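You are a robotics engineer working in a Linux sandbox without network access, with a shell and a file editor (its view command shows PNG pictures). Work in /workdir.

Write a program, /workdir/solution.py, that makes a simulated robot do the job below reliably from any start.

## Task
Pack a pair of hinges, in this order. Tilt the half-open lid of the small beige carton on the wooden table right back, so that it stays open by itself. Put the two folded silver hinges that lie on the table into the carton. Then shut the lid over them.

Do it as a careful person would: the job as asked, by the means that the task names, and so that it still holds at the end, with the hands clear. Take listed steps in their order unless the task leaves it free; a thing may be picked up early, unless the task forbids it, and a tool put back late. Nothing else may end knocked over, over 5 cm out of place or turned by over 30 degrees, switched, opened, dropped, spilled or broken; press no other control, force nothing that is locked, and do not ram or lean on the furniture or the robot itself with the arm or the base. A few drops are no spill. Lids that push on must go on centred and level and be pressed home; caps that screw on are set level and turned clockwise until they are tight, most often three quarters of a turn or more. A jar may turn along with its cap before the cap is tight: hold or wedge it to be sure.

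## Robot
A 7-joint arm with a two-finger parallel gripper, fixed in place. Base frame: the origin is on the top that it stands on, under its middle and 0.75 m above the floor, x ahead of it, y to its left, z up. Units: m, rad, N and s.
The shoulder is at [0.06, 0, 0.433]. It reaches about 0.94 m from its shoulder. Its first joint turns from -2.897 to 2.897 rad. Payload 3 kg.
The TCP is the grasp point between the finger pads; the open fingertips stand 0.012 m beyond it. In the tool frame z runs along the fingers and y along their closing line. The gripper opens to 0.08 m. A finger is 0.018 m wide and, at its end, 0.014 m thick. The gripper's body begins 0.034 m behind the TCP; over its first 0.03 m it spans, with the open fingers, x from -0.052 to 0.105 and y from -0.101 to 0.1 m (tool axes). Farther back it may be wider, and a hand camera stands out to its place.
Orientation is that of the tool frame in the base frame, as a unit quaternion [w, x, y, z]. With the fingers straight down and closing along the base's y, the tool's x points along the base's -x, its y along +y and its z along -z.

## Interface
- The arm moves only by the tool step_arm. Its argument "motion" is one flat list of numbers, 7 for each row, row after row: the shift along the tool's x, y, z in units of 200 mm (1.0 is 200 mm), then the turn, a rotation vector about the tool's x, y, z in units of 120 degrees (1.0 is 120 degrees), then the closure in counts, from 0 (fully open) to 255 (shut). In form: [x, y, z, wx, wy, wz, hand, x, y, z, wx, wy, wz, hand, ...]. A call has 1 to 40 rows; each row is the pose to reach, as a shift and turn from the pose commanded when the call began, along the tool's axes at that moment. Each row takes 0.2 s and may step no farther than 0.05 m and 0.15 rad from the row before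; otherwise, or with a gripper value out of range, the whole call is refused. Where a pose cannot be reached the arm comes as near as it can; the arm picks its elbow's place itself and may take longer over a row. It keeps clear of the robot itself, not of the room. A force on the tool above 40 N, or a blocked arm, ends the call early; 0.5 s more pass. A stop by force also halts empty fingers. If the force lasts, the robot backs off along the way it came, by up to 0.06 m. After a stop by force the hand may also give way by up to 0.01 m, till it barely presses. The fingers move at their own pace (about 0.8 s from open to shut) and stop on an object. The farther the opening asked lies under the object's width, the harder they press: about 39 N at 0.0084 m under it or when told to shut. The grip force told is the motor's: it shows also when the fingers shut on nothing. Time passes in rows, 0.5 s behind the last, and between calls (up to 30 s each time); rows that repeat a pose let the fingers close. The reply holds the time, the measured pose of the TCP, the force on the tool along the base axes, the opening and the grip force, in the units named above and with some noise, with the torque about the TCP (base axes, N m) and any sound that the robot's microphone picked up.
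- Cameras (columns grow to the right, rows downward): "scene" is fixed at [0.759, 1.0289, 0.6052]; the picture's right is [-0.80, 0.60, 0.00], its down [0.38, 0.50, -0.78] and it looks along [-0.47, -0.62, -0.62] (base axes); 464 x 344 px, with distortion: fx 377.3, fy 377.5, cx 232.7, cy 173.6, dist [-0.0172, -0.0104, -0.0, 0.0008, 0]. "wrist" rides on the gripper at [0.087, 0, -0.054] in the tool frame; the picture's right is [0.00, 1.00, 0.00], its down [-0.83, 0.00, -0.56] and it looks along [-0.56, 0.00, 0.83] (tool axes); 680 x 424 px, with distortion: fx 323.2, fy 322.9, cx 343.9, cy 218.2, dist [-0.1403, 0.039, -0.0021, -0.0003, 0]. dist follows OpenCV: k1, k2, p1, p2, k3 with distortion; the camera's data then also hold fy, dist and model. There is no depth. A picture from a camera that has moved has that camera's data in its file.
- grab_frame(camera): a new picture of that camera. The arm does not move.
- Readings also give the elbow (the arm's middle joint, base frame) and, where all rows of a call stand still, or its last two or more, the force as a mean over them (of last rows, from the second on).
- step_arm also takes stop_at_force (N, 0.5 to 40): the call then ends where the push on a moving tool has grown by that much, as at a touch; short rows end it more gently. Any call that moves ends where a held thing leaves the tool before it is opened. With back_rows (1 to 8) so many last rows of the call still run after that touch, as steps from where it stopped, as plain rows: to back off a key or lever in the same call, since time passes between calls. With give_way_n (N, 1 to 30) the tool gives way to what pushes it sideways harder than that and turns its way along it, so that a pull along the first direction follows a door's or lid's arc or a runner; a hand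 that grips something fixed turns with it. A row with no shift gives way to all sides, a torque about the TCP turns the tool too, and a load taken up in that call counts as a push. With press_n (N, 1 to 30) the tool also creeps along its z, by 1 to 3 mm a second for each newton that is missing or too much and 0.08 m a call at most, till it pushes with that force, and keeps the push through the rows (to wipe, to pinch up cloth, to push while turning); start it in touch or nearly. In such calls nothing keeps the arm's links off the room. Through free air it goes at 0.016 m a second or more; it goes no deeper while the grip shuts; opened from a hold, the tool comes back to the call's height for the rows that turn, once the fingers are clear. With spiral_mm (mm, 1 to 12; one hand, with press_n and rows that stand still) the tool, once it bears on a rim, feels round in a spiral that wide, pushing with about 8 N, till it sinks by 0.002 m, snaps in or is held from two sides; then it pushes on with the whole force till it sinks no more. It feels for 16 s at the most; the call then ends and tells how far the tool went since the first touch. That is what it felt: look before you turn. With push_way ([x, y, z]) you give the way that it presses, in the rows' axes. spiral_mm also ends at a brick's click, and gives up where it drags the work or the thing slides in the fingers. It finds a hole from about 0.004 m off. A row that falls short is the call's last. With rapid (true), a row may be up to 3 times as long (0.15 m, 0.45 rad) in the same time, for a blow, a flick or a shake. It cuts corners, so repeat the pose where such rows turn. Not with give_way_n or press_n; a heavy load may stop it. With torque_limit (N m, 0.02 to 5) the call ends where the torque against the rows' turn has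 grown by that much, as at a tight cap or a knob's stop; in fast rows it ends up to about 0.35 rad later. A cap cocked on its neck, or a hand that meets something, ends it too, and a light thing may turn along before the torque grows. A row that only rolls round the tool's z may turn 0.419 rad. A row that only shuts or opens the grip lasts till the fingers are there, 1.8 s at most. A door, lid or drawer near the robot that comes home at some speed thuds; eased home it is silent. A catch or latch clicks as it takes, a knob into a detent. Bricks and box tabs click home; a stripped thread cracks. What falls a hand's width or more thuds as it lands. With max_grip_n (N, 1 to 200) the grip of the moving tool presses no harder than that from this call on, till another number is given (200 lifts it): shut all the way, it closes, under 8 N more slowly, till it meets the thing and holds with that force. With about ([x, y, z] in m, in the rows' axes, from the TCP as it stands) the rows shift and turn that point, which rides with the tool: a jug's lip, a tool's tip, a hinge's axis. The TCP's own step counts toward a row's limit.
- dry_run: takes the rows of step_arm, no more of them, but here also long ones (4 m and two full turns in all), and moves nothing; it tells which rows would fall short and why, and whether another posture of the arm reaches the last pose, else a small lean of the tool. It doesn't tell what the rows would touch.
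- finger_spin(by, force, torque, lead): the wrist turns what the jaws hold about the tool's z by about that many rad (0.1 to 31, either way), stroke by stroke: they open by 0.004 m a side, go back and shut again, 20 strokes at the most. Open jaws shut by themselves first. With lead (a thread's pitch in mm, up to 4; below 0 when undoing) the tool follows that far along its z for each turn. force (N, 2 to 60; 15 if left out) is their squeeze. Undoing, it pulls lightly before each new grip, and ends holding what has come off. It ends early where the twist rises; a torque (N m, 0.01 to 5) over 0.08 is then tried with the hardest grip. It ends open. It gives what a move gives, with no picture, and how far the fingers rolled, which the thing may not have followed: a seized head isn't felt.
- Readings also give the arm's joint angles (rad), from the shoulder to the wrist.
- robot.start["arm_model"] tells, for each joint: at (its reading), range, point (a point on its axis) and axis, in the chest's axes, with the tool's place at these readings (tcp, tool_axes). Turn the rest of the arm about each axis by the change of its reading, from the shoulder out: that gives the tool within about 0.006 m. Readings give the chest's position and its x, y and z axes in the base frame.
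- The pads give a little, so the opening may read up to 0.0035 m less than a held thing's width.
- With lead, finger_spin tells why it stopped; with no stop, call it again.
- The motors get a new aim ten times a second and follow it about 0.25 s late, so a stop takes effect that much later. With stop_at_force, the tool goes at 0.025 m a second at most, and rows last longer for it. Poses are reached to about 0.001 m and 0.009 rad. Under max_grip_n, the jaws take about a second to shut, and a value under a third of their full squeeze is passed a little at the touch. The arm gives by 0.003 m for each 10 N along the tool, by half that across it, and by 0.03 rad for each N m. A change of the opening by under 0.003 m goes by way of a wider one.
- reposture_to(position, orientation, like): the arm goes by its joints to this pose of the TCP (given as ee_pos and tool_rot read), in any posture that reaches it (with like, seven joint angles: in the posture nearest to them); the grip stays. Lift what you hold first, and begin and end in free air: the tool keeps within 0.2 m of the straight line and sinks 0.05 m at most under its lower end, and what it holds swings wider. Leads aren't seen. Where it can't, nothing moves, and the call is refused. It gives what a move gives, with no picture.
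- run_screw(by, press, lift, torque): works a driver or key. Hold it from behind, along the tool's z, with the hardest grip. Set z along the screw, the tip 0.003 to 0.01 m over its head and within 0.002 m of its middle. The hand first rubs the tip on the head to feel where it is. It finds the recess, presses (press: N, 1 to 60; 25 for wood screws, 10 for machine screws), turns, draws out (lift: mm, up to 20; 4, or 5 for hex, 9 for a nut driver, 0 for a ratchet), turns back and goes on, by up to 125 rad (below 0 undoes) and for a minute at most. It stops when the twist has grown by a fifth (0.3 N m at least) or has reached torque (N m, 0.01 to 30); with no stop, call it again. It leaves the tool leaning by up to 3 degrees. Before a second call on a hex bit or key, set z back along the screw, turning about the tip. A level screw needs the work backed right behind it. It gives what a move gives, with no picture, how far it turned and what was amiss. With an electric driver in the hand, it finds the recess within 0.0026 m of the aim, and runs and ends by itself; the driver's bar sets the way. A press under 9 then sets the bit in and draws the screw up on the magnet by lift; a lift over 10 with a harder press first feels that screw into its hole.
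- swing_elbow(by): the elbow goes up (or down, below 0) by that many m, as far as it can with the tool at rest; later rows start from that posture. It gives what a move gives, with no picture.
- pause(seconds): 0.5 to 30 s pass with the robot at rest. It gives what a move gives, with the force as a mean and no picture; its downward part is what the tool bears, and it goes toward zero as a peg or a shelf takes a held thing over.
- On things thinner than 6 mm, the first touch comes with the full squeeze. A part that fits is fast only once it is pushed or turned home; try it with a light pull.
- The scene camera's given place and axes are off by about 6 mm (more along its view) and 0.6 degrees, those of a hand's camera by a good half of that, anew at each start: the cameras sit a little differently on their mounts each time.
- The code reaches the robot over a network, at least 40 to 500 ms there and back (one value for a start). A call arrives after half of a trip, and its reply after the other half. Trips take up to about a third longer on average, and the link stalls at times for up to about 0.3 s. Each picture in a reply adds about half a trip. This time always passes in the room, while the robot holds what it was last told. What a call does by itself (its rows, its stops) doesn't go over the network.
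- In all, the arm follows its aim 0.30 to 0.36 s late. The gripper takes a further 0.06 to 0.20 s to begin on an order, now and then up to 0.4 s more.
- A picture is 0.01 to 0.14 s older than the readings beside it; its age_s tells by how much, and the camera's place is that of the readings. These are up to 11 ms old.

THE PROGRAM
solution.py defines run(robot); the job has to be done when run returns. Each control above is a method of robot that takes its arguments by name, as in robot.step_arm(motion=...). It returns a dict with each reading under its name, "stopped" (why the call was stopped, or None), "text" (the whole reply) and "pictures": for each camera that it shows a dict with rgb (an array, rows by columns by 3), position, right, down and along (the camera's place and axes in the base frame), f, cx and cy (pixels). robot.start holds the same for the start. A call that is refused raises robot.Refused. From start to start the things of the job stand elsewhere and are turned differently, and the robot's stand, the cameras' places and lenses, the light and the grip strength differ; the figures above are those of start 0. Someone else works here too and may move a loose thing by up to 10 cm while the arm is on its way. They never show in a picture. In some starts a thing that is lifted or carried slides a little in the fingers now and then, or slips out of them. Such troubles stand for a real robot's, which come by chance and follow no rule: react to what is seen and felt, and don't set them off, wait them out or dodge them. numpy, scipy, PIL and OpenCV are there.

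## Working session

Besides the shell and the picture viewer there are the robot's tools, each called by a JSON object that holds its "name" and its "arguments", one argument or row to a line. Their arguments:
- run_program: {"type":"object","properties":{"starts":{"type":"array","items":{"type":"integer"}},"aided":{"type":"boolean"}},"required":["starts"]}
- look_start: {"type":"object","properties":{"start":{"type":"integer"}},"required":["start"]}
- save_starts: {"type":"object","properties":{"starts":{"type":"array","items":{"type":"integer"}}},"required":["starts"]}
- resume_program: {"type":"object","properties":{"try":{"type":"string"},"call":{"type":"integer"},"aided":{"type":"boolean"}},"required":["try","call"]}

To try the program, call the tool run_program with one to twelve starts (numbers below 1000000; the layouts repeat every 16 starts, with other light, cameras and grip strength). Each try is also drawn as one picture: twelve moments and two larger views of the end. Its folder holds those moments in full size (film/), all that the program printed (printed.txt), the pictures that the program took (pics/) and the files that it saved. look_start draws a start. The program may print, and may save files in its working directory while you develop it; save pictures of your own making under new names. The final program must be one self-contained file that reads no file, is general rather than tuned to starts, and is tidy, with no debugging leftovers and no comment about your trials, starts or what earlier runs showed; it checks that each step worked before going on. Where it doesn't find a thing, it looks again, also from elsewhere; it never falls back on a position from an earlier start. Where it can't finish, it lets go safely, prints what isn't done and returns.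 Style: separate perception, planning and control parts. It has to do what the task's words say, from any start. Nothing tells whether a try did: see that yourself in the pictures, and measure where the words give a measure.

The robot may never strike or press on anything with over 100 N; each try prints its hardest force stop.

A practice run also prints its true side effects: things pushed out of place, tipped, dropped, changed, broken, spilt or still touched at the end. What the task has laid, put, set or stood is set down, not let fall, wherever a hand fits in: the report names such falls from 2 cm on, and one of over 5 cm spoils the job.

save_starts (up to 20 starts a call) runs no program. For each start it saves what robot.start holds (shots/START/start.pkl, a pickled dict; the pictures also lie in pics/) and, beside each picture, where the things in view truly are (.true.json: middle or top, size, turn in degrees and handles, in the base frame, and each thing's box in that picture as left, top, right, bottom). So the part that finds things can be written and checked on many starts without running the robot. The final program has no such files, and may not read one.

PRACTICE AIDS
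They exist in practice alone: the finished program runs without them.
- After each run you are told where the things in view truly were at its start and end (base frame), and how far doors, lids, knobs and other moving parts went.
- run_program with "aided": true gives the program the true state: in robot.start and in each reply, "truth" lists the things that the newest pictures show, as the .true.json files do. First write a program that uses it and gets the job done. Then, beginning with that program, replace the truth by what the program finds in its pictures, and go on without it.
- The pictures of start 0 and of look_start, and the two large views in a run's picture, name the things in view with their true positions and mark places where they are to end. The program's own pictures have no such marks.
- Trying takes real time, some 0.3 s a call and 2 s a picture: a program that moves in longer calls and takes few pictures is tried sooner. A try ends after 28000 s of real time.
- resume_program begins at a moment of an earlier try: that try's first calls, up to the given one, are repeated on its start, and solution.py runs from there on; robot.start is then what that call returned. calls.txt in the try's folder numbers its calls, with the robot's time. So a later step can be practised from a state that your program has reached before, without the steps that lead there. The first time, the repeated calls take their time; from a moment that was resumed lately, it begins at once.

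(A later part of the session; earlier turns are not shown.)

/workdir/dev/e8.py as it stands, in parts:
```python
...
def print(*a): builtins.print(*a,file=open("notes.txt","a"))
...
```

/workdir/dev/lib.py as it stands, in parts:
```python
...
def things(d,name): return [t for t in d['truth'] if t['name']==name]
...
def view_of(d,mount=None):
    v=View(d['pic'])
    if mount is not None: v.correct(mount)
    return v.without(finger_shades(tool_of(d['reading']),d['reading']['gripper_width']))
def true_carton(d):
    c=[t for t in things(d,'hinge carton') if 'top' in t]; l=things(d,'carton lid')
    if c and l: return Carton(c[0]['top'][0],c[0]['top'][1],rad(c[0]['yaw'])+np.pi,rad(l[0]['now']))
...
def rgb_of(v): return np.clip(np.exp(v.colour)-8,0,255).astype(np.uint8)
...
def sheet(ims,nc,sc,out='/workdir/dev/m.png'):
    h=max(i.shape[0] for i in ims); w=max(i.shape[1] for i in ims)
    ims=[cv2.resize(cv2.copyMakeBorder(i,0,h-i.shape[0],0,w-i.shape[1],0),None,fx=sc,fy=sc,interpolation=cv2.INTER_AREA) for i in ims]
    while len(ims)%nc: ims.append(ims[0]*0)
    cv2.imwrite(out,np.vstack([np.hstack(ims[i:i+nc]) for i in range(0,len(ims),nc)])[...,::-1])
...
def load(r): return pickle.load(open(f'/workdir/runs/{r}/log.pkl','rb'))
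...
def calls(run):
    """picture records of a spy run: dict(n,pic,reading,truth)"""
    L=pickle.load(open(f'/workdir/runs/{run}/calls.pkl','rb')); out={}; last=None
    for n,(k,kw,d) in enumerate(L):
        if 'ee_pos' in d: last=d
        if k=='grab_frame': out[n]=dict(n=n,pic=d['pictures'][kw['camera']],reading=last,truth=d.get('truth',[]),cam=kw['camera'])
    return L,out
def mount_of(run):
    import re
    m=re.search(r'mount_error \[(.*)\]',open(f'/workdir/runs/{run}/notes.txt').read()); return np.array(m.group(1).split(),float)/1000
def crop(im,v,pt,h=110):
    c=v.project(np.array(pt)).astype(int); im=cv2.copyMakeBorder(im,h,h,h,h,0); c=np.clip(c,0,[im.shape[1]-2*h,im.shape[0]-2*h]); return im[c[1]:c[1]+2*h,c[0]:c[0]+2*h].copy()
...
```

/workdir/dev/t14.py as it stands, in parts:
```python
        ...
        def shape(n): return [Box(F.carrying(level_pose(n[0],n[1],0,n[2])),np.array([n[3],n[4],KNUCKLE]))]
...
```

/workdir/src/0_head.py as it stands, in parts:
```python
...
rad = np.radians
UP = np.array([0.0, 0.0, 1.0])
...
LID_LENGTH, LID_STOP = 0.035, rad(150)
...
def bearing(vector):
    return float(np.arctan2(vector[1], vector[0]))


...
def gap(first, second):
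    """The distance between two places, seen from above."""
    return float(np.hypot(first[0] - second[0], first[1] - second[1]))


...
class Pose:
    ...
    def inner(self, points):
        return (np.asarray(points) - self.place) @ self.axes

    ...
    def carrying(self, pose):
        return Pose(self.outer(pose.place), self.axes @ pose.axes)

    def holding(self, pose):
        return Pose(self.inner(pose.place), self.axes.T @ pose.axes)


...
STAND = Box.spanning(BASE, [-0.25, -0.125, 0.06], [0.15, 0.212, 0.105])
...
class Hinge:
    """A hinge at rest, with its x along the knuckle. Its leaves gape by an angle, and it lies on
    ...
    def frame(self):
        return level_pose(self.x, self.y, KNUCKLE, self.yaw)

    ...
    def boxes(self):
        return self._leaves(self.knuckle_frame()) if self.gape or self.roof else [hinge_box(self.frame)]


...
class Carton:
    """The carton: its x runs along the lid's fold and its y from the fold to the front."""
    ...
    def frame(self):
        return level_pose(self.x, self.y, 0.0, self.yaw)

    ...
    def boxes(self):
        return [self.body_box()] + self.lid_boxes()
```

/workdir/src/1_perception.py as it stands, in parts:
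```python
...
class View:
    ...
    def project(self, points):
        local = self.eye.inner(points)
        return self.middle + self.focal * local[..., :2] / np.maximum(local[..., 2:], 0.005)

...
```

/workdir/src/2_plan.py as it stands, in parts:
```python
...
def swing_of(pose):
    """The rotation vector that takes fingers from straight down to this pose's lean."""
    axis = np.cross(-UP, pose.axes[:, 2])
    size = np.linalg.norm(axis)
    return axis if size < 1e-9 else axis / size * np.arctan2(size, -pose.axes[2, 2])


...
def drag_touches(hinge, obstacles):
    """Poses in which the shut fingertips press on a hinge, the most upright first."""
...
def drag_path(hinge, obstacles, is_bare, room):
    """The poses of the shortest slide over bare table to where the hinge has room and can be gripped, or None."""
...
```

```bash
cd /workdir && cat src/3_ctl.py src/4_job.py
```

```text
# ======================================================================================
# Control
# ======================================================================================

class Interrupted(Exception):
    """A move that ended before its last pose."""


class FellShort(Interrupted):
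    """A move whose poses the joints could not follow."""


class Arm:
    """Moves the hand through poses given in the base frame."""

    def __init__(self, robot):
        self.robot = robot
        self.closure = 0.0
        self._note(robot.start)
        self.aim = self.pose

    def _note(self, reading):
        self.reading = reading
        w, x, y, z = reading["tool_rot"]
        self.pose = Pose(np.array(reading["ee_pos"], float), Rotation.from_quat([x, y, z, w]).as_matrix())

    @property
    def opening(self):
        return float(self.reading["gripper_width"])

    def _rows(self, poses):
        return [float(value) for pose in poses for value in (
            *self.aim.inner(pose.place) / 0.2, *turn_between(self.aim.axes, pose.axes) / rad(120), self.closure)]

    def _steps(self, poses, step):
        steps, last = [], self.aim
        for pose in poses:
            shift, rotation = pose.place - last.place, turn_between(last.axes, pose.axes)
            count = 1 + int(max(np.linalg.norm(shift) / step, np.linalg.norm(rotation) / 0.14))
            steps += [Pose(last.place + shift * k / count, last.axes @ turn(rotation * k / count))
                      for k in range(1, count + 1)]
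            last = pose
        return steps

    def move(self, poses, step=0.04, rest=1, bearing_down=False, **options):
        """Go through the poses. In free air the next move starts from the measured pose, which takes
        out the servo's error; while bearing down on something it starts from the commanded one."""
        steps = self._steps(poses, step)
        steps += steps[-1:] * rest
        while steps:
            turned = np.array([np.linalg.norm(turn_between(self.aim.axes, p.axes)) for p in steps[:40]])
            count = int(np.argmax(turned > 2.8)) or len(turned)
            part, steps = steps[:count], steps[count:]
            self._note(self.robot.step_arm(motion=self._rows(part), **options))
            self.aim = part[-1]
            astray = (np.linalg.norm(self.pose.place - self.aim.place) > 0.008
                      or np.linalg.norm(turn_between(self.pose.axes, self.aim.axes)) > 0.04)
            if self.reading["stopped"] or astray:
                self.aim = self.pose
                raise Interrupted(self.reading["stopped"]) if self.reading["stopped"] else FellShort("the arm fell short")
        if not bearing_down:
            self.aim = self.pose

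    def go(self, pose, height=TRAVEL_HEIGHT):
        self.move(travel(self.pose, pose, height))

    def unwind(self):
        """The first and third joints can wind up against each other: set them straight, high over the table."""
        if abs(self.reading["joint angles"][2]) > 1.2:
            self.move([hover_over(self.pose, max(0.0, 0.18 - self.pose.place[2]))])
            with suppress(self.robot.Refused):
                self._note(self.robot.reposture_to(position=list(self.reading["ee_pos"]), like=easy_joints(self.pose),
                                                   orientation=list(self.reading["tool_rot"])))
                self.aim = self.pose

    def settle(self, pose, tolerance=0.0007):
        """Take out what is left between the hand and a pose in free air."""
        for _ in range(2):
            if np.linalg.norm(self.pose.place - pose.place) > tolerance:
                self.move([pose], step=0.005)

    def touch_down(self, pose, force, guarded=0.006):
        """Come down to a pose, the last of the way slowly and only until the hand meets something.
        Returns the height that was left."""
        if self.pose.place[2] > pose.place[2] + guarded + 0.002:
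            self.move([pose.shifted(guarded * UP)], step=0.012)
            self.settle(pose.shifted(guarded * UP))
        try:
            self.move([pose], step=0.003, bearing_down=True, stop_at_force=force)
        except Interrupted:
            pass
        return self.pose.place[2] - pose.place[2]

    def press_along(self, poses, force):
        """Bear down with a steady force, and keep it through the poses."""
        down = [float(value) for value in -UP @ self.aim.axes]
        self.move(poses[:1] * 5 + poses, step=0.005, bearing_down=True, press_n=force, push_way=down)

    def set_fingers(self, opening):
        """The opening for the moves to come."""
        self.closure = float(np.clip(255 * (1 - opening / MAX_OPENING), 0, 255))

    def grip(self, opening, force=200, rest=3):
        """Move the fingers alone."""
        self.set_fingers(opening)
        self.move([self.aim], rest=rest, bearing_down=True, max_grip_n=force)

    def picture(self, camera):
        return self.robot.grab_frame(camera=camera)["pictures"][camera]


# ======================================================================================
# The job
# ======================================================================================

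LID_OPEN, LID_SHUT = rad(141), rad(4)
LID_WIDTH, HELD_WIDTH = (0.0002, 0.003), (0.017, 0.025)
HINGE_SQUEEZE = 14


class Job:
    """Each step looks, acts and is tried again until a new look shows that it is done."""

    def __init__(self, robot):
        self.arm = Arm(robot)
        self.mount = None
        self.carton = None
        self.hinges = []
        self.packed = 0
        self.stack = CARD
        self.fall = None
        self.picked_at = None
        self.done = []

    def run(self):
        self.repeat(self.find_carton, 4, "the carton was not found")
        self.repeat(self.open_lid, 8, "the lid is not tilted right back")
        self.done.append("open the lid")
        self.repeat(self.pack_hinge, 16, "a hinge could not be put into the carton")
        if self.packed >= 2:
            self.done.append("put both hinges in")
        elif not self.packed:
            raise Trouble("no hinge was found")
        self.repeat(self.shut_lid, 5, "the lid is not shut")
        self.done.append("shut the lid")

    def repeat(self, step, tries, failure):
        for _ in range(tries):
            try:
                if step():
                    return
            except Interrupted as reason:
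                print(f"Trying again: {reason}")
                self.let_go()
        raise Trouble(failure)

    def let_go(self):
        """Put a held hinge back, free the fingers and rise."""
        arm, place, self.picked_at = self.arm, self.picked_at, None
        with suppress(Interrupted):
            if place is not None and self.holds_hinge():
                arm.go(hover_over(place, 0.04))
                arm.touch_down(place, 5, guarded=0.035)
            elif place is not None:
                self.note_fall(arm.pose.outer([0.03, 0, 0]), bearing(arm.pose.axes[:, 0]))
        with suppress(Interrupted):
            if arm.opening > 0.002:
                arm.grip(min(arm.opening + 0.012, MAX_OPENING))
            arm.move([hover_over(arm.pose, max(0.02, TRAVEL_HEIGHT - arm.pose.place[2]))], step=0.015, max_grip_n=200)

    # Looking

    def look(self, pose=None, height=TRAVEL_HEIGHT):
        if pose is not None:
            with suppress(FellShort):
                self.arm.unwind()
                self.arm.go(pose, height)
        view = View(self.arm.picture("wrist"))
        if self.mount is not None:
            view.correct(self.mount)
        return view.without(finger_shades(self.arm.pose, self.arm.opening))

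    def search_places(self, near):
        """Where to look: the given place, what the scene camera hints at, then all round its middle."""
        if near is not None:
            yield near
        scene = View(self.arm.picture("scene"))
        hinges = [hinge.place for hinge in hinges_in(scene, least=0.78)[:2]]
        cartons = [np.array([x, y, 0.0]) for x, y, _ in carton_spots(scene)]
        middle = scene.on_table(scene.middle[None])[0]
        focus = np.mean(hinges, 0) if hinges and near is None else middle
        places = [focus] + hinges + sorted(cartons, key=lambda place: gap(place, focus))[:2]
        places += [middle + 0.25 * level(azimuth(middle) + quarter * np.pi / 2) for quarter in range(4)]
        for count, place in enumerate(places):
            if 0.15 < gap(place, SHOULDER) < 0.95 and all(gap(place, other) > 0.08 for other in places[:count]):
                yield place

    def surveys(self, near=None):
        """Pairs of views that look down on one place after another."""
        for place in self.search_places(near):
            twist = rad(90 if twist_of(self.arm.pose) < np.pi else 270)
            with suppress(Interrupted):
                yield [self.look(pose, SURVEY_HEIGHT) for pose in survey_poses(place, twist)]

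    def loose_hinges(self, views, carton):
        hinges = hinges_on_table(views, self.fall)
        return [hinge for hinge in hinges if carton.body_box().distance(hinge.frame.place) > 0][:2 - self.packed]

    def find_carton(self):
        """Find the carton from above and measure it from three sides. The first time, these views
        also tell how the camera sits on the hand."""
        for high_views in self.surveys(self.carton and self.carton.place):
            if carton := carton_on_table(high_views):
                break
        else:
            return False
        if self.picked_at is None:
            self.hinges = self.loose_hinges(high_views, carton)
        twists = sorted(rad([90, 180, 270]), key=lambda twist: abs(twist - twist_of(self.arm.pose)))
        views = [self.look(view_pose(carton.place + 0.02 * UP, azimuth(carton.place) + twist, distance, lean))
                 for twist, distance, lean in zip(twists, (0.24, 0.2, 0.2), (0.0, 0.2, 0.1))]
        if self.mount is None:
            self.mount = mount_error(high_views + views, carton.place)
            for view in views:
                view.correct(self.mount)
        self.carton, agreement = fit_carton(views, [carton] + carton_guesses(carton.x, carton.y, carton.yaw))
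        return agreement > 0.75

    def update_carton(self, *views, lid_known=True):
        """Measure the carton anew, seeking it if it is gone. Returns whether it is where it was."""
        last, carton = self.carton, carton_in(views, self.carton, lid_known)
        if carton is None:
            self.repeat(self.find_carton, 3, "the carton was lost from sight")
        else:
            self.carton = carton
        if self.carton.lid > LID_OPEN:
            self.carton = replace(self.carton, lid=LID_STOP)
        return carton is not None and gap(carton.place, last.place) < 0.008 and np.cos(carton.yaw - last.yaw) > 0.99

    def measure_lid(self):
        """The lid's angle, from views that are aimed at the carton."""
        for _ in range(3):
            if self.update_carton(*map(self.look, lid_views(self.carton)), lid_known=False):
                break
        return self.carton.lid

    # The lid

    def open_lid(self):
        self.arm.set_fingers(PINCH_OPENING)
        angle = self.measure_lid()
        if angle < rad(48):
            raise Trouble("the lid is too low for the fingers to take it")
        if angle < rad(108):
            self.swing_lid()
        elif angle < LID_OPEN:
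            self.press_lid()
        return angle >= LID_OPEN

    def swing_lid(self):
        """The empty carton is lighter than its fold is stiff, so the pinched lid is also pressed down
        to keep the carton standing."""
        arm = self.arm
        if not self.update_carton(self.look(past_flap(pinch_arc(self.carton)[0], self.carton, 0.043)), lid_known=False):
            return
        arc = pinch_arc(self.carton)
        try:
            arm.move([past_flap(arc[0], self.carton, 0.027)], step=0.01)
            arm.settle(past_flap(arc[0], self.carton, 0.027))
            arm.move([past_flap(arc[0], self.carton, 0.003), arc[0]], step=0.005, stop_at_force=5)
            arm.settle(arc[0])
            arm.grip(0.0, force=15, rest=5)
            if LID_WIDTH[0] < arm.opening < LID_WIDTH[1]:
                arm.press_along(arc, 4)
        finally:
            self.leave_lid()

    def leave_lid(self):
        """Open as wide as the front wall allows, so that the flap can't catch behind a pad."""
        arm = self.arm
        upright = arm.pose.axes[:, 2] @ self.carton.frame.axes[:, 1] > -0.1
        arm.grip(0.044 if upright else PINCH_OPENING)
        arm.move([past_flap(arm.pose, self.carton, distance) for distance in (0.002, 0.045)], step=0.01)

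    def press_lid(self):
        arc = flap_press_arc(self.carton)
        self.arm.set_fingers(0.0)
        self.arm.go(hover_over(arc[0], 0.012))
        self.arm.move(arc, step=0.004)

    def shut_lid(self):
        arm = self.arm
        arm.set_fingers(0.0)
        if self.measure_lid() < LID_SHUT:
            return True
        if self.update_carton(self.look(hover_over(shutting_arc(self.carton)[0], 0.06))):
            arc = shutting_arc(self.carton)
            arm.move([hover_over(arc[0], 0.02), arc[0]], step=0.012)
            arm.settle(arc[0])
            arm.move(arc[1:-1], step=0.005, bearing_down=True)
            arm.touch_down(arc[-1].shifted(-0.002 * UP), 4)
        return False

    # The hinges

    def obstacles(self, hinges):
        return self.carton.boxes() + [STAND] + [box for hinge in hinges for box in hinge.boxes()]

    def holds_hinge(self):
        return HELD_WIDTH[0] < self.arm.opening < HELD_WIDTH[1] and self.arm.closure > 250

    def note_fall(self, place, yaw):
        """A hinge came down where it shouldn't: it is sought next, about there."""
        self.fall = place
        self.hinges.insert(0, Hinge(place[0], place[1], yaw))

    def pack_hinge(self):
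        """One step toward having the next hinge in the carton. Returns True when none is left."""
        if not self.hinges and (self.packed >= 2 or not self.find_hinges()):
            return True
        hinge = self.sight_hinge()
        if hinge is None:
            return False
        if not hinge.folded:
            self.fold(hinge)
        elif choices := pick_choices(hinge, self.obstacles(self.hinges[1:])):
            markings = self.pick(*choices[0])
            if markings:
                self.lay_in(markings)
        else:
            self.drag(hinge)
        return False

    def find_hinges(self):
        for views in self.surveys(self.carton.place):
            self.carton = carton_in(views, self.carton, lid_known=True) or self.carton
            self.hinges = self.loose_hinges(views, self.carton)
            if self.hinges:
                return True
        return False

    def sight_hinge(self):
        """Bring the next hinge and the carton up to date from nearby. Returns None if it is gone."""
        last, others = self.hinges[0], self.hinges[1:]
        heading = handy_heading(last.place, last.yaw)
        self.arm.set_fingers(PICK_OPENING)
        view = self.look(view_pose(last.place, heading, 0.28, rad(25)))
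        self.carton = carton_in([view], self.carton, lid_known=True) or self.carton
        seen = [hinge for hinge in hinges_in(view, self.fall)
                if gap(hinge.place, last.place) < 0.16 and self.carton.body_box().distance(hinge.frame.place) > 0
                and all(gap(hinge.place, other.place) > 0.02 for other in others)]
        hinge = min(seen, key=lambda hinge: gap(hinge.place, last.place), default=None)
        fallen = self.fall is not None and gap(last.place, self.fall) < FALL_REACH
        if hinge and fallen:
            hinge = self.inspect(hinge)
        self.hinges = [hinge] + others if hinge else others
        if fallen and not hinge:
            self.feel_in_carton()
        return hinge

    def inspect(self, hinge):
        """A fall may have spread the leaves: measure the hinge from three sides."""
        heading = handy_heading(hinge.place, hinge.yaw)
        views = [self.look(view_pose(hinge.place, heading + aside, 0.18)) for aside in rad([-55, 55, 0])]
        hinge, agreement = fit_fallen_hinge(views, hinge)
        return hinge if agreement > 0.6 else None

    def look_in_carton(self, heading):
        view = self.look(view_pose(self.carton.place + 0.01 * UP, heading, 0.18, rad(15)))
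        self.update_carton(view)
        return view

    def feel_in_carton(self):
        """Feel whether a lost hinge fell into the carton; the touch also presses spread leaves down."""
        arm = self.arm
        if steel_on(self.look_in_carton(handy_heading(self.carton.place, self.carton.yaw)), self.carton)[0] > 2e-4:
            pose = probe_pose(self.carton, self.stack + 0.001)
            arm.set_fingers(0.0)
            arm.go(hover_over(pose, 0.05))
            left = arm.touch_down(pose, 8, guarded=0.036 - self.stack)
            arm.move([hover_over(pose, 0.05)], step=0.01)
            if left > 0.0015 or not self.packed:
                self.packed, self.stack = self.packed + 1, self.stack + 0.001 + left

    def fold(self, hinge):
        arm = self.arm
        if hinge.roof or hinge.gape > rad(160):
            pose = squeeze_pose(hinge)
            arm.set_fingers(0.055)
            arm.go(hover_over(pose, 0.04))
            arm.touch_down(pose, 5, guarded=0.03)
            arm.grip(0.0, force=8, rest=8)
            arm.grip(0.045)
            arm.move([pose.shifted(0.012 * UP), pose.shifted(0.012 * UP + 0.025 * pose.axes[:, 1])], step=0.005)
        else:
            arc = folding_arc(hinge)
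            arm.set_fingers(0.0)
            arm.go(hover_over(arc[0], 0.035))
            arm.touch_down(arc[0], 5, guarded=0.02)
            arm.move(arc[1:-1], step=0.004, bearing_down=True)
            arm.touch_down(arc[-1], 4)

    def drag(self, hinge):
        """Slide a hinge that the fingers can't take to where they can."""
        view = self.look(view_pose(hinge.place, azimuth(hinge.place) + rad(270), 0.33, rad(30)))
        path = drag_path(hinge, self.obstacles(self.hinges[1:]), bare_table(view, hinge))
        if path is None:
            raise Trouble("a hinge lies where the fingers can't get at it")
        self.arm.set_fingers(0.0)
        self.arm.go(within_reach(path[0].backed(0.04), margin=0.0))
        self.arm.move([path[0].backed(0.008)], step=0.01)
        if abs(self.arm.touch_down(path[0].shifted(-0.001 * UP), 3, guarded=0.01)) < 0.004:
            self.arm.press_along(path, 4)
            end = path[-1].carrying(path[0].holding(hinge.frame))
            self.hinges[0] = Hinge(*end.place[:2], bearing(end.axes[:, 0]))
        self.arm.move([within_reach(self.arm.pose.backed(0.03), margin=0.0)], step=0.01)

    def pick(self, heading, lean):
        """Grip the next hinge. Returns its markings, or None if it isn't in the fingers."""
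        arm, last = self.arm, self.hinges[0]
        arm.set_fingers(PICK_OPENING)
        hinge, agreement = fit_hinge([self.look(hover_over(pick_pose(last, heading, lean), 0.05))], last)
        if agreement < 0.8 or gap(hinge.place, last.place) > 0.008:
            return None
        pose = pick_pose(hinge, heading, lean)
        arm.move([hover_over(pose, 0.025)], step=0.015)
        if arm.touch_down(pose, 6, guarded=0.008) > 0.003:
            return None
        arm.press_along([pose], 3)
        arm.grip(0.0, force=HINGE_SQUEEZE, rest=5)
        view = self.look()
        hinge, agreement = fit_hinge([view], hinge)
        if agreement < 0.8 or not self.holds_hinge() or arm.pose.place[2] > pose.place[2] + 0.0013:
            self.let_go()
            return None
        self.hinges.pop(0)
        self.picked_at = pose
        along = hinge.yaw if np.cos(hinge.yaw - heading) > 0 else hinge.yaw + np.pi
        return Markings(view, arm.pose, arm.pose.holding(Pose(hinge.frame.place, tool_axes(along))))

    def check_carry(self, markings):
        """Measure the carried hinge and the carton. Returns the hinge's pose in the tool's frame."""
        view = self.look()
        if not self.holds_hinge():
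            raise Interrupted("the hinge left the fingers")
        held, _ = markings.follow(view, self.arm.pose)
        self.update_carton(view.without([hinge_box(self.arm.pose.carrying(held)).grown(0.002)]))
        return held

    def lay_in(self, markings):
        arm, held = self.arm, markings.held
        floor = self.stack + 0.001
        pose = best_placing(self.carton, held, floor, arm.pose)
        for _ in range(5):
            if pose is None:
                break
            arm.move(carry_path(arm.pose, self.carton, held, pose, self.obstacles(self.hinges)))
            held = self.check_carry(markings)
            pose = best_placing(self.carton, held, floor, arm.pose)
            if pose is None or gap(arm.pose.place, lined_up(self.carton, held, pose, 0, WAITING_DISTANCE).place) > 0.015:
                continue
            arm.move(hop_path(arm.pose, self.carton, held, pose), step=0.02)
            if arm.touch_down(pose, 4, guarded=0.06) < 0.007:
                toe = arm.pose.carrying(self.check_carry(markings)).outer([HINGE_HALF[0], 0, 0])
                if np.all(np.abs(self.carton.frame.inner(toe)) < [0.047, 0.0055, 0.022]):
                    return self.release(pose)
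            arm.move([hover_over(arm.pose, 0.04)], step=0.012)
        raise Interrupted("the hinge could not be brought into the carton")

    def release(self, pose):
        """Let the hinge's heel down and see that all of it lies inside."""
        self.arm.grip(RELEASE_OPENING)
        self.picked_at, self.packed = None, self.packed + 1
        self.arm.move([hover_over(pose, 0.04)], step=0.015)
        view = self.look_in_carton(bearing(pose.axes[:, 0]))
        inside, outside = steel_on(view, self.carton)
        beside = [hinge for hinge in hinges_in(view, self.carton.place) if 0 < self.carton.body_box().distance(hinge.frame.place) < 0.08
                  and all(gap(hinge.place, other.place) > 0.02 for other in self.hinges)]
        if inside > 4e-4 and outside < 1e-4 and not beside:
            self.stack += 2 * KNUCKLE
        else:
            self.packed -= 1
            self.note_fall((beside[0] if beside else self.carton).place, self.carton.yaw)


def run(robot):
    job = Job(robot)
    try:
        job.run()
    except (Trouble, robot.Refused) as reason:
        print(f"Stopped: {reason}.")
    with suppress(Interrupted, robot.Refused):
        job.let_go()
        job.arm.move([hover_over(job.arm.pose, 0.08)])
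    left = [step for step in ("open the lid", "put both hinges in", "shut the lid") if step not in job.done]
    print("Not done: " + ", ".join(left) + "." if left else "Both hinges are in the carton and its lid is shut.")
```

```bash
cd /workdir && cat dev/build.sh dev/spy.py dev/drop.py dev/lib.py dev/ed.py dev/notes.py; ls; ls runs 2>/dev/null | tail -30
```

```text
#!/bin/sh
cd /workdir; cat src/0_head.py src/1_perception.py src/2_plan.py src/3_ctl.py src/4_job.py $@ > solution.py; python -m pyflakes solution.py 2>/dev/null; python -c "import ast;ast.parse(open('solution.py').read())"


import pickle as _pickle, time as _time, builtins as _b
_LOG=[]
def _note(*a): _b.print(*a,file=open('notes.txt','a'))
def _fmt(x):
    if isinstance(x,Carton): return 'C(%.4f,%.4f,%.1f,lid %.1f)'%(x.x,x.y,np.degrees(x.yaw)%360,np.degrees(x.lid))
    if isinstance(x,Hinge): return 'H(%.4f,%.4f,%.1f%s)'%(x.x,x.y,np.degrees(x.yaw)%180,(' gape %.0f roof %d'%(np.degrees(x.gape),x.roof)) if x.gape or x.roof else '')
    if isinstance(x,Pose): return 'P(%.4f,%.4f,%.4f p%.0f)'%(*x.place,np.degrees(np.arcsin(x.axes[2,0])))
    if isinstance(x,(tuple,list)): return '['+' '.join(_fmt(y) for y in x[:6])+']'
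    if isinstance(x,(float,np.floating)): return '%.3g'%x
    if isinstance(x,np.ndarray): return str(np.round(x*1000,1))
    return str(x) if x is None or isinstance(x,(bool,int,np.bool_)) else type(x).__name__
class _Spy:
    def __init__(s,r): s.r=r; s.start=r.start; s.Refused=r.Refused; s.last=r.start; s.n=0; _LOG.append(('start',{},r.start))
    def __getattr__(s,k):
        def f(**kw):
            d=getattr(s.r,k)(**kw); s.last=d if 'time' in d else s.last; s.n+=1; _LOG.append((k,kw,d))
            if k=='reposture_to' or 'out of reach' in d['text']: _note('      ! call',s.n,k,d['joint angles'],[l[:150] for l in d['text'].split('\n') if 'out of reach' in l])
            if d.get('stopped'): _note('      ! call',s.n,d['stopped'][:70],d['contact_force'])
            for l in d['text'].split('\n'):
                if 'sound' in l or 'thud' in l: _note('      ! call',s.n,l[:100])
            if k=='grab_frame' and 'truth' in d and kw['camera']=='wrist':
                T=d['truth']; _note('      truth',s.n,[(t['top'][:2],t['yaw']%360-180) for t in T if t['name']=='hinge carton' and 'top' in t],[t['now'] for t in T if t['name']=='carton lid'],[(t['centre'],(t['yaw']+90)%180,t['tilt']) for t in T if t['name']=='butt hinge'],[t['now'] for t in T if t['name']=='hinge leaf' and t['now']<178] or '')
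            return d
        return f
_S=[None]
def _trace(owner,name,pre=False):
    g=getattr(owner,name) if owner else globals()[name]
    def f(*a,**k):
        if pre: _note('%s  (call %d, t=%.0f)'%(name,_S[0].n,_S[0].last['time']))
        r=g(*a,**k)
        if not pre: _note('   ',name,_fmt(r))
        return r
    setattr(owner,name,f) if owner else globals().__setitem__(name,f)
for _n in ('find_carton','swing_lid','press_lid','shut_lid','sight_hinge','fold','drag','pick','lay_in','release','let_go','feel_in_carton','find_hinges'): _trace(Job,_n,True)
for _n in ('hinges_on_table','carton_on_table','mount_error','carton_in','steel_on','pick_choices'): _trace(None,_n) if _n!='pick_choices' else None
_trace(Job,'inspect'); _trace(Markings,'follow'); _trace(Arm,'touch_down')
_run=run
def run(robot):
    _S[0]=_Spy(robot)
    try: _run(_S[0])
    finally: _pickle.dump(_LOG,open('calls.pkl','wb'))


import random as _random
_DROP=dict(n=0,armed=False)
_lay=Job.lay_in
def _lay_in(self,markings):
    _DROP['n']+=1
    if 'rng' not in _DROP:
        _DROP['rng']=_random.Random(int(_S[0].start['pictures']['wrist']['rgb'].sum())); _DROP['which']=_DROP['rng'].choice([1,2,2])
    _DROP['armed']=_DROP['n']==_DROP['which']
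    return _lay(self,markings)
Job.lay_in=_lay_in
_go=Arm.go
def _go2(self,pose,height=TRAVEL_HEIGHT):
    if not _DROP['armed']: return _go(self,pose,height)
    _DROP['armed']=False
    steps=self._steps(travel(self.pose,pose,height),0.04); f=_DROP['rng'].uniform(0.55,1.08)
    k=max(2,min(len(steps),int(round(f*len(steps))))); _note('DROP at %d of %d (call %d)'%(k,len(steps),_S[0].n))
    self.move(steps[:k-1],rest=0)
    self.set_fingers(0.0245); self.move(steps[k-1:k],rest=3); self.grip(0.0)
    raise Interrupted('test drop')
Arm.go=_go2
import pickle,time,glob,sys
exec(''.join(open(f'/workdir/src/{f}').read() for f in ('0_head.py','1_perception.py','2_plan.py','3_ctl.py')))
def things(d,name): return [t for t in d['truth'] if t['name']==name]
def tool_of(r):
    w,x,y,z=r['tool_rot']; return Pose(np.array(r['ee_pos'],float),Rotation.from_quat([x,y,z,w]).as_matrix())
def view_of(d,mount=None):
    v=View(d['pic'])
    if mount is not None: v.correct(mount)
    return v.without(finger_shades(tool_of(d['reading']),d['reading']['gripper_width']))
def true_carton(d):
    c=[t for t in things(d,'hinge carton') if 'top' in t]; l=things(d,'carton lid')
    if c and l: return Carton(c[0]['top'][0],c[0]['top'][1],rad(c[0]['yaw'])+np.pi,rad(l[0]['now']))
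def wrap(a,p=2*np.pi): return (a+p/2)%p-p/2
def rgb_of(v): return np.clip(np.exp(v.colour)-8,0,255).astype(np.uint8)
def draw(im,v,boxes,col=(0,255,0)):
    for b in boxes:
        for a,c in v.project(b.corners())[EDGES]: cv2.line(im,tuple(np.round(a*16).astype(int)),tuple(np.round(c*16).astype(int)),col,1,cv2.LINE_AA,4)
def sheet(ims,nc,sc,out='/workdir/dev/m.png'):
    h=max(i.shape[0] for i in ims); w=max(i.shape[1] for i in ims)
    ims=[cv2.resize(cv2.copyMakeBorder(i,0,h-i.shape[0],0,w-i.shape[1],0),None,fx=sc,fy=sc,interpolation=cv2.INTER_AREA) for i in ims]
    while len(ims)%nc: ims.append(ims[0]*0)
    cv2.imwrite(out,np.vstack([np.hstack(ims[i:i+nc]) for i in range(0,len(ims),nc)])[...,::-1])
RUNS=['006_start3']+['007_start%d'%s for s in (4,5,7,8,9,15)]
def load(r): return pickle.load(open(f'/workdir/runs/{r}/log.pkl','rb'))
np.set_printoptions(suppress=True,precision=2,linewidth=200)
def true_hinge(d,near):
    if not things(d,'butt hinge'): return None
    b=min(things(d,'butt hinge'),key=lambda t:gap(t['centre'],near)); ls=[l for l in things(d,'hinge leaf') if gap(l['centre'],b['centre'])<0.03]
    if not ls or ls[0]['now']>178: return Hinge(*b['centre'][:2],rad(b['yaw']+90))
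    l=ls[0]; g=rad(180-l['now']); ax=np.array(l['axis']); piv=np.array(l['pivot']); roof=piv[2]>0.007
    low=min([b['centre'],l['centre']],key=lambda c:c[2]); yaw=bearing(ax)
    if np.cross(UP,ax)@(np.array(low)-piv)<0: yaw+=np.pi
    h=Hinge(0,0,yaw,g,roof); k=h.knuckle_frame().place
    return replace(h,x=piv[0]-k[0],y=piv[1]-k[1])
def calls(run):
    """picture records of a spy run: dict(n,pic,reading,truth)"""
    L=pickle.load(open(f'/workdir/runs/{run}/calls.pkl','rb')); out={}; last=None
    for n,(k,kw,d) in enumerate(L):
        if 'ee_pos' in d: last=d
        if k=='grab_frame': out[n]=dict(n=n,pic=d['pictures'][kw['camera']],reading=last,truth=d.get('truth',[]),cam=kw['camera'])
    return L,out
def mount_of(run):
    import re
    m=re.search(r'mount_error \[(.*)\]',open(f'/workdir/runs/{run}/notes.txt').read()); return np.array(m.group(1).split(),float)/1000
def crop(im,v,pt,h=110):
    c=v.project(np.array(pt)).astype(int); im=cv2.copyMakeBorder(im,h,h,h,h,0); c=np.clip(c,0,[im.shape[1]-2*h,im.shape[0]-2*h]); return im[c[1]:c[1]+2*h,c[0]:c[0]+2*h].copy()
def listing(run,a,b):
    L,_=calls(run)
    for n,(k,kw,d) in enumerate(L):
        if a<=n<=b:
            if k=='step_arm':
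                T=tool_of(d); print(n,'t%.1f'%d['time'],len(kw['motion'])//7,'rows',{x:(np.round(y,2).tolist()) for x,y in kw.items() if x!='motion'},'cl %.0f'%kw['motion'][-1],np.round(T.place*1000,1),'z',np.round(T.axes[:,2],2),'F',d['contact_force'],'w',d['gripper_width'],d['gripper_force'],(d['stopped'] or '')[:40])
            else: print(n,k,kw)
def edit(p,pairs):
    p='/workdir/'+p; s=open(p).read()
    for a,b in pairs:
        if isinstance(a,tuple): i=s.index(a[0]); j=s.index(a[1],i); s=s[:i]+b+s[j:]
        else: assert a in s,a; s=s.replace(a,b)
    open(p,'w').write(s)
import sys,re
# compact notes: nt.py run [from_call to_call] ; truth lines only when they change
run=sys.argv[1]; a,b=(int(sys.argv[2]),int(sys.argv[3])) if len(sys.argv)>2 else (0,9999); n=0; last=None; out=[]
for l in open(f'/workdir/runs/{run}/notes.txt'):
    m=re.search(r'(?:truth|call) (\d+)',l)
    if m: n=int(m.group(1))
    if not a<=n<=b: continue
    if l.strip().startswith('truth'):
        body=l.split(None,2)[2]
        if body==last: continue
        last=body; l='T%d '%n+re.sub(r'[\[\]()]|\.0\b','',body).replace(', ',',')
    l=re.sub(r'\b0\.(?=\d)','.',l.strip().replace('carton_in ',''))
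    out.append(('\n' if '(call' in l else ' | ')+l.replace('  (call ','(')[:170])
print(''.join(out))
dev
pics
runs
shots
solution.py
src
start0
015_start12
015_start13
016_start12
016_start2
017_start2
018_start12
018_start5
018_start6
018_start9
019_start0
019_start11
019_start13
019_start14
019_start15
019_start3
019_start4
019_start7
019_start8
020_start1
020_start11
020_start15
020_start3
020_start4
020_start8
021_start1
021_start11
021_start4
021_start7
021_start8
021_start9
```

```bash
cd /workdir && python dev/notes.py 021_start9 | tail -20; ls dev shots | head -80; cat runs/021_start9/printed.txt
```

```text
find_carton(0, t=0) | T3 .566,.495,45 65 .65,.57,.003,162,0,.224,.311,.003,146,0 | carton_on_table C(.5583,.4920,45.2,lid 64.8) | hinges_on_table [H(.2172,.3069,145.4) H(.6412,.5665,161.7)] | mount_error [ 1.1  2.6 -.8 -1.3  7.4  3.9 -3.6] | C(.5656,.4941,44.8,lid 64.3)
swing_lid(15, t=34) | C(.5651,.4940,45.0,lid 65.6) | T27 .565,.497,45 119.1 .65,.57,.003,162,0,.224,.311,.003,146,0 | C(.5648,.4955,45.4,lid 119.6)
press_lid(29, t=65) | T33 .56,.501,45 150 .65,.57,.003,162,0,.224,.311,.003,146,0 | C(.5597,.4998,45.1,lid 151.4)
sight_hinge(35, t=80) | None
pick(37, t=86) | touch_down .000361 | T46 .56,.501,45 150 .65,.57,.003,162,0,.223,.31,.003,146,0
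lay_in(46, t=104) | T48 .56,.501,45 150 .65,.57,.003,162,0,.517,.541,.014,46,10 176.2 | follow [P(.0285,-.0005,.0158 p10) .795] | C(.5593,.5005,44.3,lid 150.0) | touch_down -.00126 | T51 .56,.501,45 150 .65,.57,.003,162,0,.555,.497,.023,45,32 176.4 | follow [P(.0288,-.0009,.0153 p8) .541] | C(.5594,.5002,45.0,lid 150.0)
release(51, t=118) | T55 .561,.501,44 150 .65,.57,.003,162,0,.56,.499,.004,42,0 | C(.5607,.4992,43.9,lid 150.0) | steel_on [.00142 0]
sight_hinge(55, t=126) | C(.5609,.4993,43.9,lid 150.0)
drag(57, t=132)
let_go(59, t=135)
dev:
build.sh
cam.py
drop.py
e1.py
e10.py
e2.py
e3.py
e4.py
e5.py
e6.py
e7.py
e8.py
ed.py
edit1.py
gaping.pkl
inhand.py
lib.py
lib0.py
m.png
m_scene0.png
m_scene1.png
m_wrist0.png
m_wrist1.png
mont.py
mounts.pkl
notes.py
picks.py
show.py
spy.py
summ.py
t1.py
t10.py
t11.py
t12.py
t13.py
t14.py
t15.py
t2.py
t20.py
t21.py
t22.py
t23.py
t3.py
t4.py
t5.py
t6.py
t7.py
t8.py
t9.py

shots:
0
1
10
11
12
13
14
15
2
3
4
5
6
7
8
9
Stopped: a hinge lies where the fingers can't get at it.
Not done: put both hinges in, shut the lid.
```

```bash
cd /workdir && ls runs/021_start9 runs/021_start9/pics | head -60
```

```text
runs/021_start9:
calls.pkl
calls.txt
film
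film.png
notes.txt
pics
printed.txt
solution.py

runs/021_start9/pics:
000_scene.json
000_scene.png
000_wrist.json
000_wrist.png
001_scene.json
001_scene.png
003_wrist.json
003_wrist.png
006_wrist.json
006_wrist.png
008_wrist.json
008_wrist.png
011_wrist.json
011_wrist.png
014_wrist.json
014_wrist.png
017_wrist.json
017_wrist.png
019_wrist.json
019_wrist.png
022_wrist.json
022_wrist.png
035_wrist.json
035_wrist.png
037_wrist.json
037_wrist.png
043_wrist.json
043_wrist.png
045_wrist.json
045_wrist.png
048_wrist.json
048_wrist.png
052_wrist.json
052_wrist.png
059_wrist.json
059_wrist.png
063_wrist.json
063_wrist.png
067_wrist.json
067_wrist.png
072_wrist.json
072_wrist.png
074_wrist.json
074_wrist.png
077_wrist.json
077_wrist.png
```

View /workdir/runs/021_start9/pics/077_wrist.png

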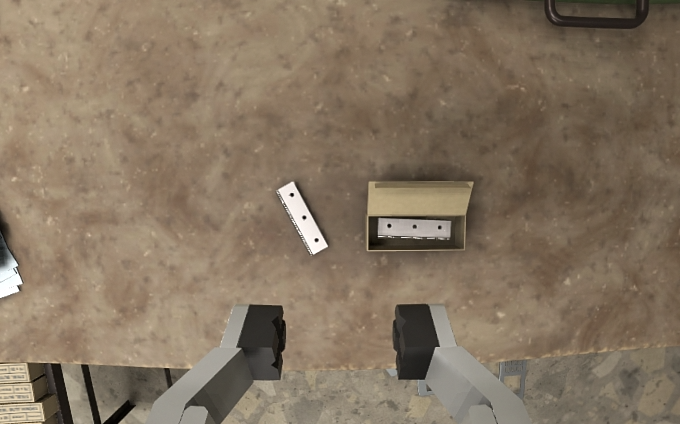

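```bash
cd /workdir && cat > dev/lay.py <<'E'
import json,glob,numpy as np
for s in range(16):
    f=sorted(glob.glob(f'/workdir/shots/{s}/pics/*scene.true.json')+glob.glob(f'/workdir/shots/{s}/*scene.true.json'))
    T=json.load(open(f[0])); T=T if isinstance(T,list) else T.get('things',T)
    c=[t for t in T if t['name']=='hinge carton']; h=[t for t in T if t['name']=='butt hinge']
    r=lambda p:round(float(np.hypot(p[0]-.06,p[1])),2)
    p=(c[0].get('top') or c[0].get('centre')) if c else None
    print(s,p and (p[:2],r(p),c[0]['yaw']),[(t['centre'][:2],r(t['centre']),t['yaw'],p and round(float(np.hypot(t['centre'][0]-p[0],t['centre'][1]-p[1])),2)) for t in h])
E
python dev/lay.py
```

```text
0 ([0.424, 0.354], 0.51, -135.0) [([0.605, 0.628], 0.83, -40.0, 0.33), ([0.376, 0.435], 0.54, -101.0, 0.09)]
1 ([0.389, 0.318], 0.46, -135.0) [([0.561, 0.489], 0.7, 66.0, 0.24), ([0.27, 0.301], 0.37, 125.0, 0.12)]
2 ([0.495, 0.424], 0.61, -135.0) [([0.545, 0.572], 0.75, 128.0, 0.16), ([0.262, 0.278], 0.34, 22.0, 0.27)]
3 ([0.424, 0.354], 0.51, -135.0) [([0.609, 0.51], 0.75, -57.0, 0.24), ([0.353, 0.452], 0.54, 149.0, 0.12)]
4 ([0.424, 0.354], 0.51, -135.0) [([0.506, 0.396], 0.6, -115.0, 0.09), ([0.28, 0.111], 0.25, 45.0, 0.28)]
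5 ([0.424, 0.354], 0.51, -135.0) [([0.476, 0.49], 0.64, -125.0, 0.15), ([0.488, 0.308], 0.53, -37.0, 0.08)]
6 ([0.389, 0.318], 0.46, -135.0) [([0.542, 0.662], 0.82, 131.0, 0.38), ([0.336, 0.259], 0.38, 52.0, 0.08)]
7 ([0.424, 0.354], 0.51, -135.0) [([0.364, 0.392], 0.5, 32.0, 0.07), ([0.191, 0.277], 0.31, 35.0, 0.25)]
8 ([0.46, 0.389], 0.56, -135.0) [([0.588, 0.647], 0.84, 132.0, 0.29), ([0.293, 0.221], 0.32, 99.0, 0.24)]
9 ([0.566, 0.495], 0.71, -135.0) [([0.65, 0.57], 0.82, 72.0, 0.11), ([0.224, 0.311], 0.35, 56.0, 0.39)]
10 ([0.389, 0.318], 0.46, -135.0) [([0.3, 0.428], 0.49, -57.0, 0.14), ([0.28, 0.264], 0.34, 37.0, 0.12)]
11 ([0.424, 0.354], 0.51, -135.0) [([0.657, 0.472], 0.76, -47.0, 0.26), ([0.371, 0.418], 0.52, 177.0, 0.08)]
12 ([0.55, -0.05], 0.49, 180.0) [([0.742, -0.14], 0.7, 163.0, 0.21), ([0.3, 0.01], 0.24, 134.0, 0.26)]
13 ([0.424, 0.354], 0.51, -135.0) [([0.602, 0.493], 0.73, -2.0, 0.23), ([0.375, 0.407], 0.51, 109.0, 0.07)]
14 ([0.389, 0.318], 0.46, -135.0) [([0.474, 0.501], 0.65, 9.0, 0.2), ([0.335, 0.179], 0.33, -145.0, 0.15)]
15 ([0.55, -0.05], 0.49, 180.0) [([0.809, 0.026], 0.75, 161.0, 0.27), ([0.272, -0.017], 0.21, 76.0, 0.28)]
```

```bash
cd /workdir && cat > dev/t30.py <<'E'
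exec(open('/workdir/dev/lib.py').read())
rng=np.random.default_rng(0)
for k in range(12):
    c=Carton(.5609+rng.normal()*.004,.4993+rng.normal()*.004,rad(44+rng.normal()*2),LID_STOP)
    h=Hinge(.65+rng.normal()*.002,.57+rng.normal()*.002,rad(162))
    ob=c.boxes()+[STAND]
    t0=time.time(); T=drag_touches(h,ob); t1=time.time()
    p=drag_path(h,ob,lambda b:True,0.005)
    e=p and p[-1].carrying(p[0].holding(h.frame))
    print(k,len(T),p and (c.frame.inner(e.place)*1000,round(np.degrees(bearing(e.axes[:,0])-h.yaw)),np.degrees(np.linalg.norm(swing_of(p[0]))).round()),round(t1-t0,1),round(time.time()-t1,1))
E
python dev/t30.py
```

```text
0 10 (array([93.52, 27.14,  2.6 ]), 0, np.float64(18.0)) 1.1 1.5
1 0 None 1.3 7.7
2 22 (array([90.69, 33.53,  2.6 ]), 0, np.float64(21.0)) 1.3 1.5
3 17 (array([98.8 , 30.96,  2.6 ]), 0, np.float64(21.0)) 0.9 1.3
4 7 (array([91.19, 28.06,  2.6 ]), 0, np.float64(18.0)) 1.0 1.3
5 19 (array([93.82, 35.8 ,  2.6 ]), 0, np.float64(18.0)) 1.0 1.3
6 15 (array([97.89, 27.31,  2.6 ]), 0, np.float64(18.0)) 0.9 1.3
7 11 (array([84.72, 24.53,  2.6 ]), 0, np.float64(18.0)) 0.9 1.2
8 6 None 1.0 8.6
9 2 (array([64.2 , 95.96,  2.6 ]), -30, np.float64(18.0)) 0.9 6.3
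10 16 (array([94.96, 31.13,  2.6 ]), 0, np.float64(21.0)) 0.9 1.3
11 3 (array([89.23, 27.8 ,  2.6 ]), 0, np.float64(15.0)) 1.0 1.6
```

```bash
cd /workdir && ls runs/021_start8/film; grep -n drag runs/*/notes.txt | head
```

```text
00_0s.png
01_6s.png
02_36s.png
03_51s.png
04_74s.png
05_90s.png
06_114s.png
07_133s.png
08_160s.png
09_182s.png
10_214s.png
11_230s.png
runs/011_start5/notes.txt:16:drag Hinge(x=0.488, y=0.308, yaw=np.float64(0.9250245035569946), gape=0.0, roof=False) [135.  15.] 0.011684521680219016
runs/011_start5/notes.txt:19:dragged [0.523 0.273 0.   ] F [-2.0, 0.9, 4.4] w 0.0 lid [150.0] [([0.424, 0.355, 0.001], -135.0)] [([0.523, 0.274, 0.003], -37.0, 0)] [0.5 1.2 0.4]
runs/011_start9/notes.txt:16:drag Hinge(x=0.65, y=0.57, yaw=np.float64(2.827433388230814), gape=0.0, roof=False) None None
runs/018_start5/notes.txt:45:drag  (call 60, t=151)
runs/018_start6/notes.txt:45:drag  (call 61, t=152)
runs/018_start9/notes.txt:45:drag  (call 58, t=137)
runs/021_start9/notes.txt:45:drag  (call 57, t=132)
```

View /workdir/runs/021_start8/film.png

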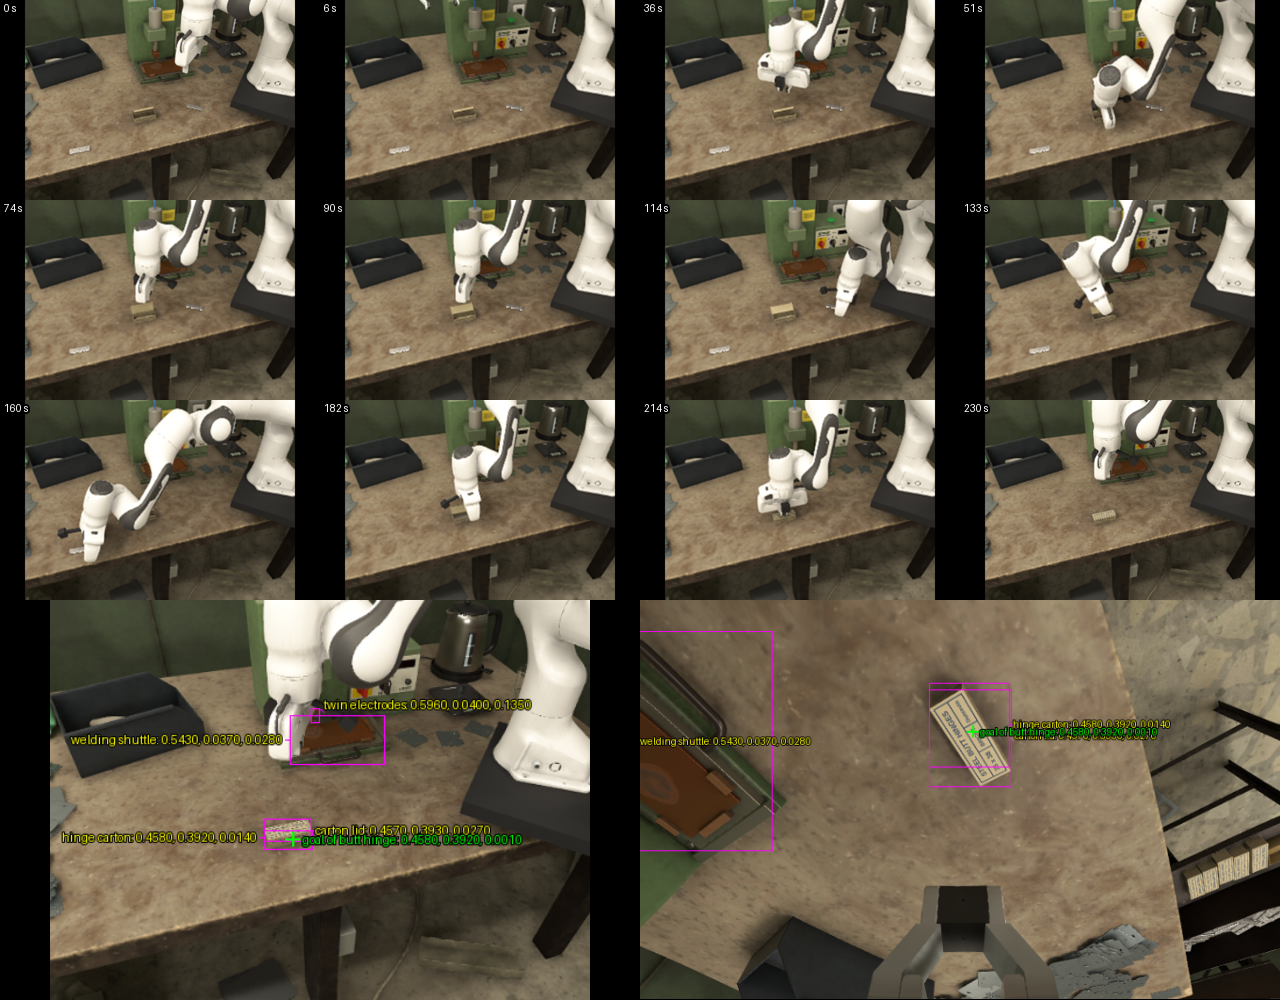

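```bash
cd /workdir && python -c "
import cv2,numpy as np
a=cv2.imread('runs/021_start8/film/08_160s.png'); b=cv2.imread('runs/021_start8/film/06_114s.png'); print(a.shape)
s=a.shape[1]/270
f=lambda i,x,y:cv2.resize(i[int(y*s):int((y+100)*s),int(x*s):int((x+90)*s)],(450,500),interpolation=cv2.INTER_CUBIC)
cv2.imwrite('dev/m.png',np.hstack([f(a,20,70),f(b,130,25)]))"
```

```text
(400, 640, 3)
```

View /workdir/dev/m.png

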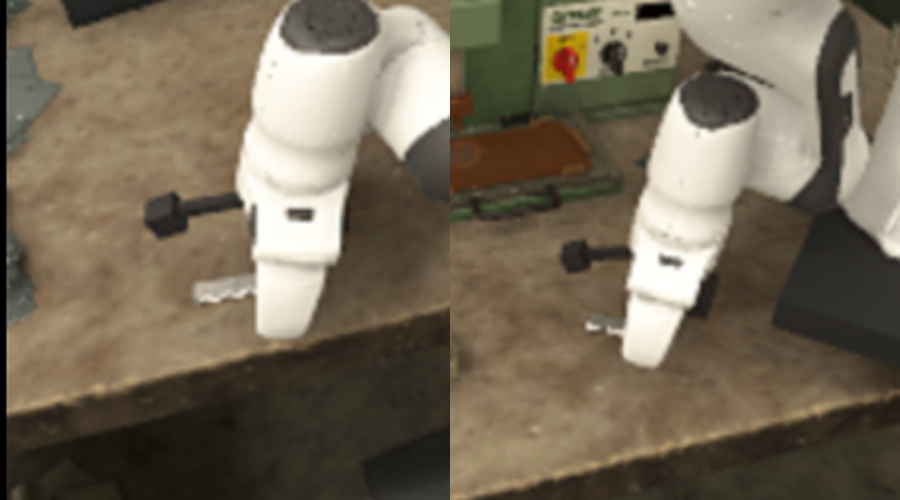

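```bash
cd /workdir && cat > dev/t31.py <<'E'
exec(open('/workdir/dev/lib.py').read())
ims=[];recs=[]
for run in sorted(glob.glob('/workdir/runs/0[12]*/calls.pkl')):
    run=run.split('/')[-2]
    if run<'016': continue
    L,P=calls(run); last=None
    try: m=mount_of(run)
    except Exception: continue
    for n,d in P.items():
        if d['cam']!='wrist': continue
        c=true_carton(d)
        if c is None or c.lid<rad(140): continue
        r=d['reading']; eye=np.array(d['pic']['position'])
        if r['gripper_width']<0.025 and r['gripper_width']>0.015 and r['gripper_force']>1: continue
        if not 0.12<np.linalg.norm(eye-c.place)<0.22: continue
        v=view_of(d,m); px=v.project(c.place)
        if np.linalg.norm(px-v.middle)>90: continue
        hs=[t for t in things(d,'butt hinge')+things(d,'hinge leaf') if gap(t['centre'],c.place)<0.075]
        if not hs: continue
        top=max(t['centre'][2] for t in hs)
        recs.append(dict(run=run,n=n,d=d,m=m,c=c,top=top,hs=[(c.frame.inner(t['centre'])*1000).round() for t in hs]))
        if top>0.0135 and (last is None or abs(top-last)>0.001):
            last=top; im=crop(rgb_of(v),v,c.place+0.02*UP,130); cv2.putText(im,f'{len(recs)-1} {run} {n} {top}',(2,12),0,0.4,(255,255,0)); ims.append(im)
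print(len(recs),len(ims)); pickle.dump(recs,open('/workdir/dev/rim.pkl','wb')); sheet(ims[:20],5,1)
E
python dev/t31.py
```

```text
60 4
```

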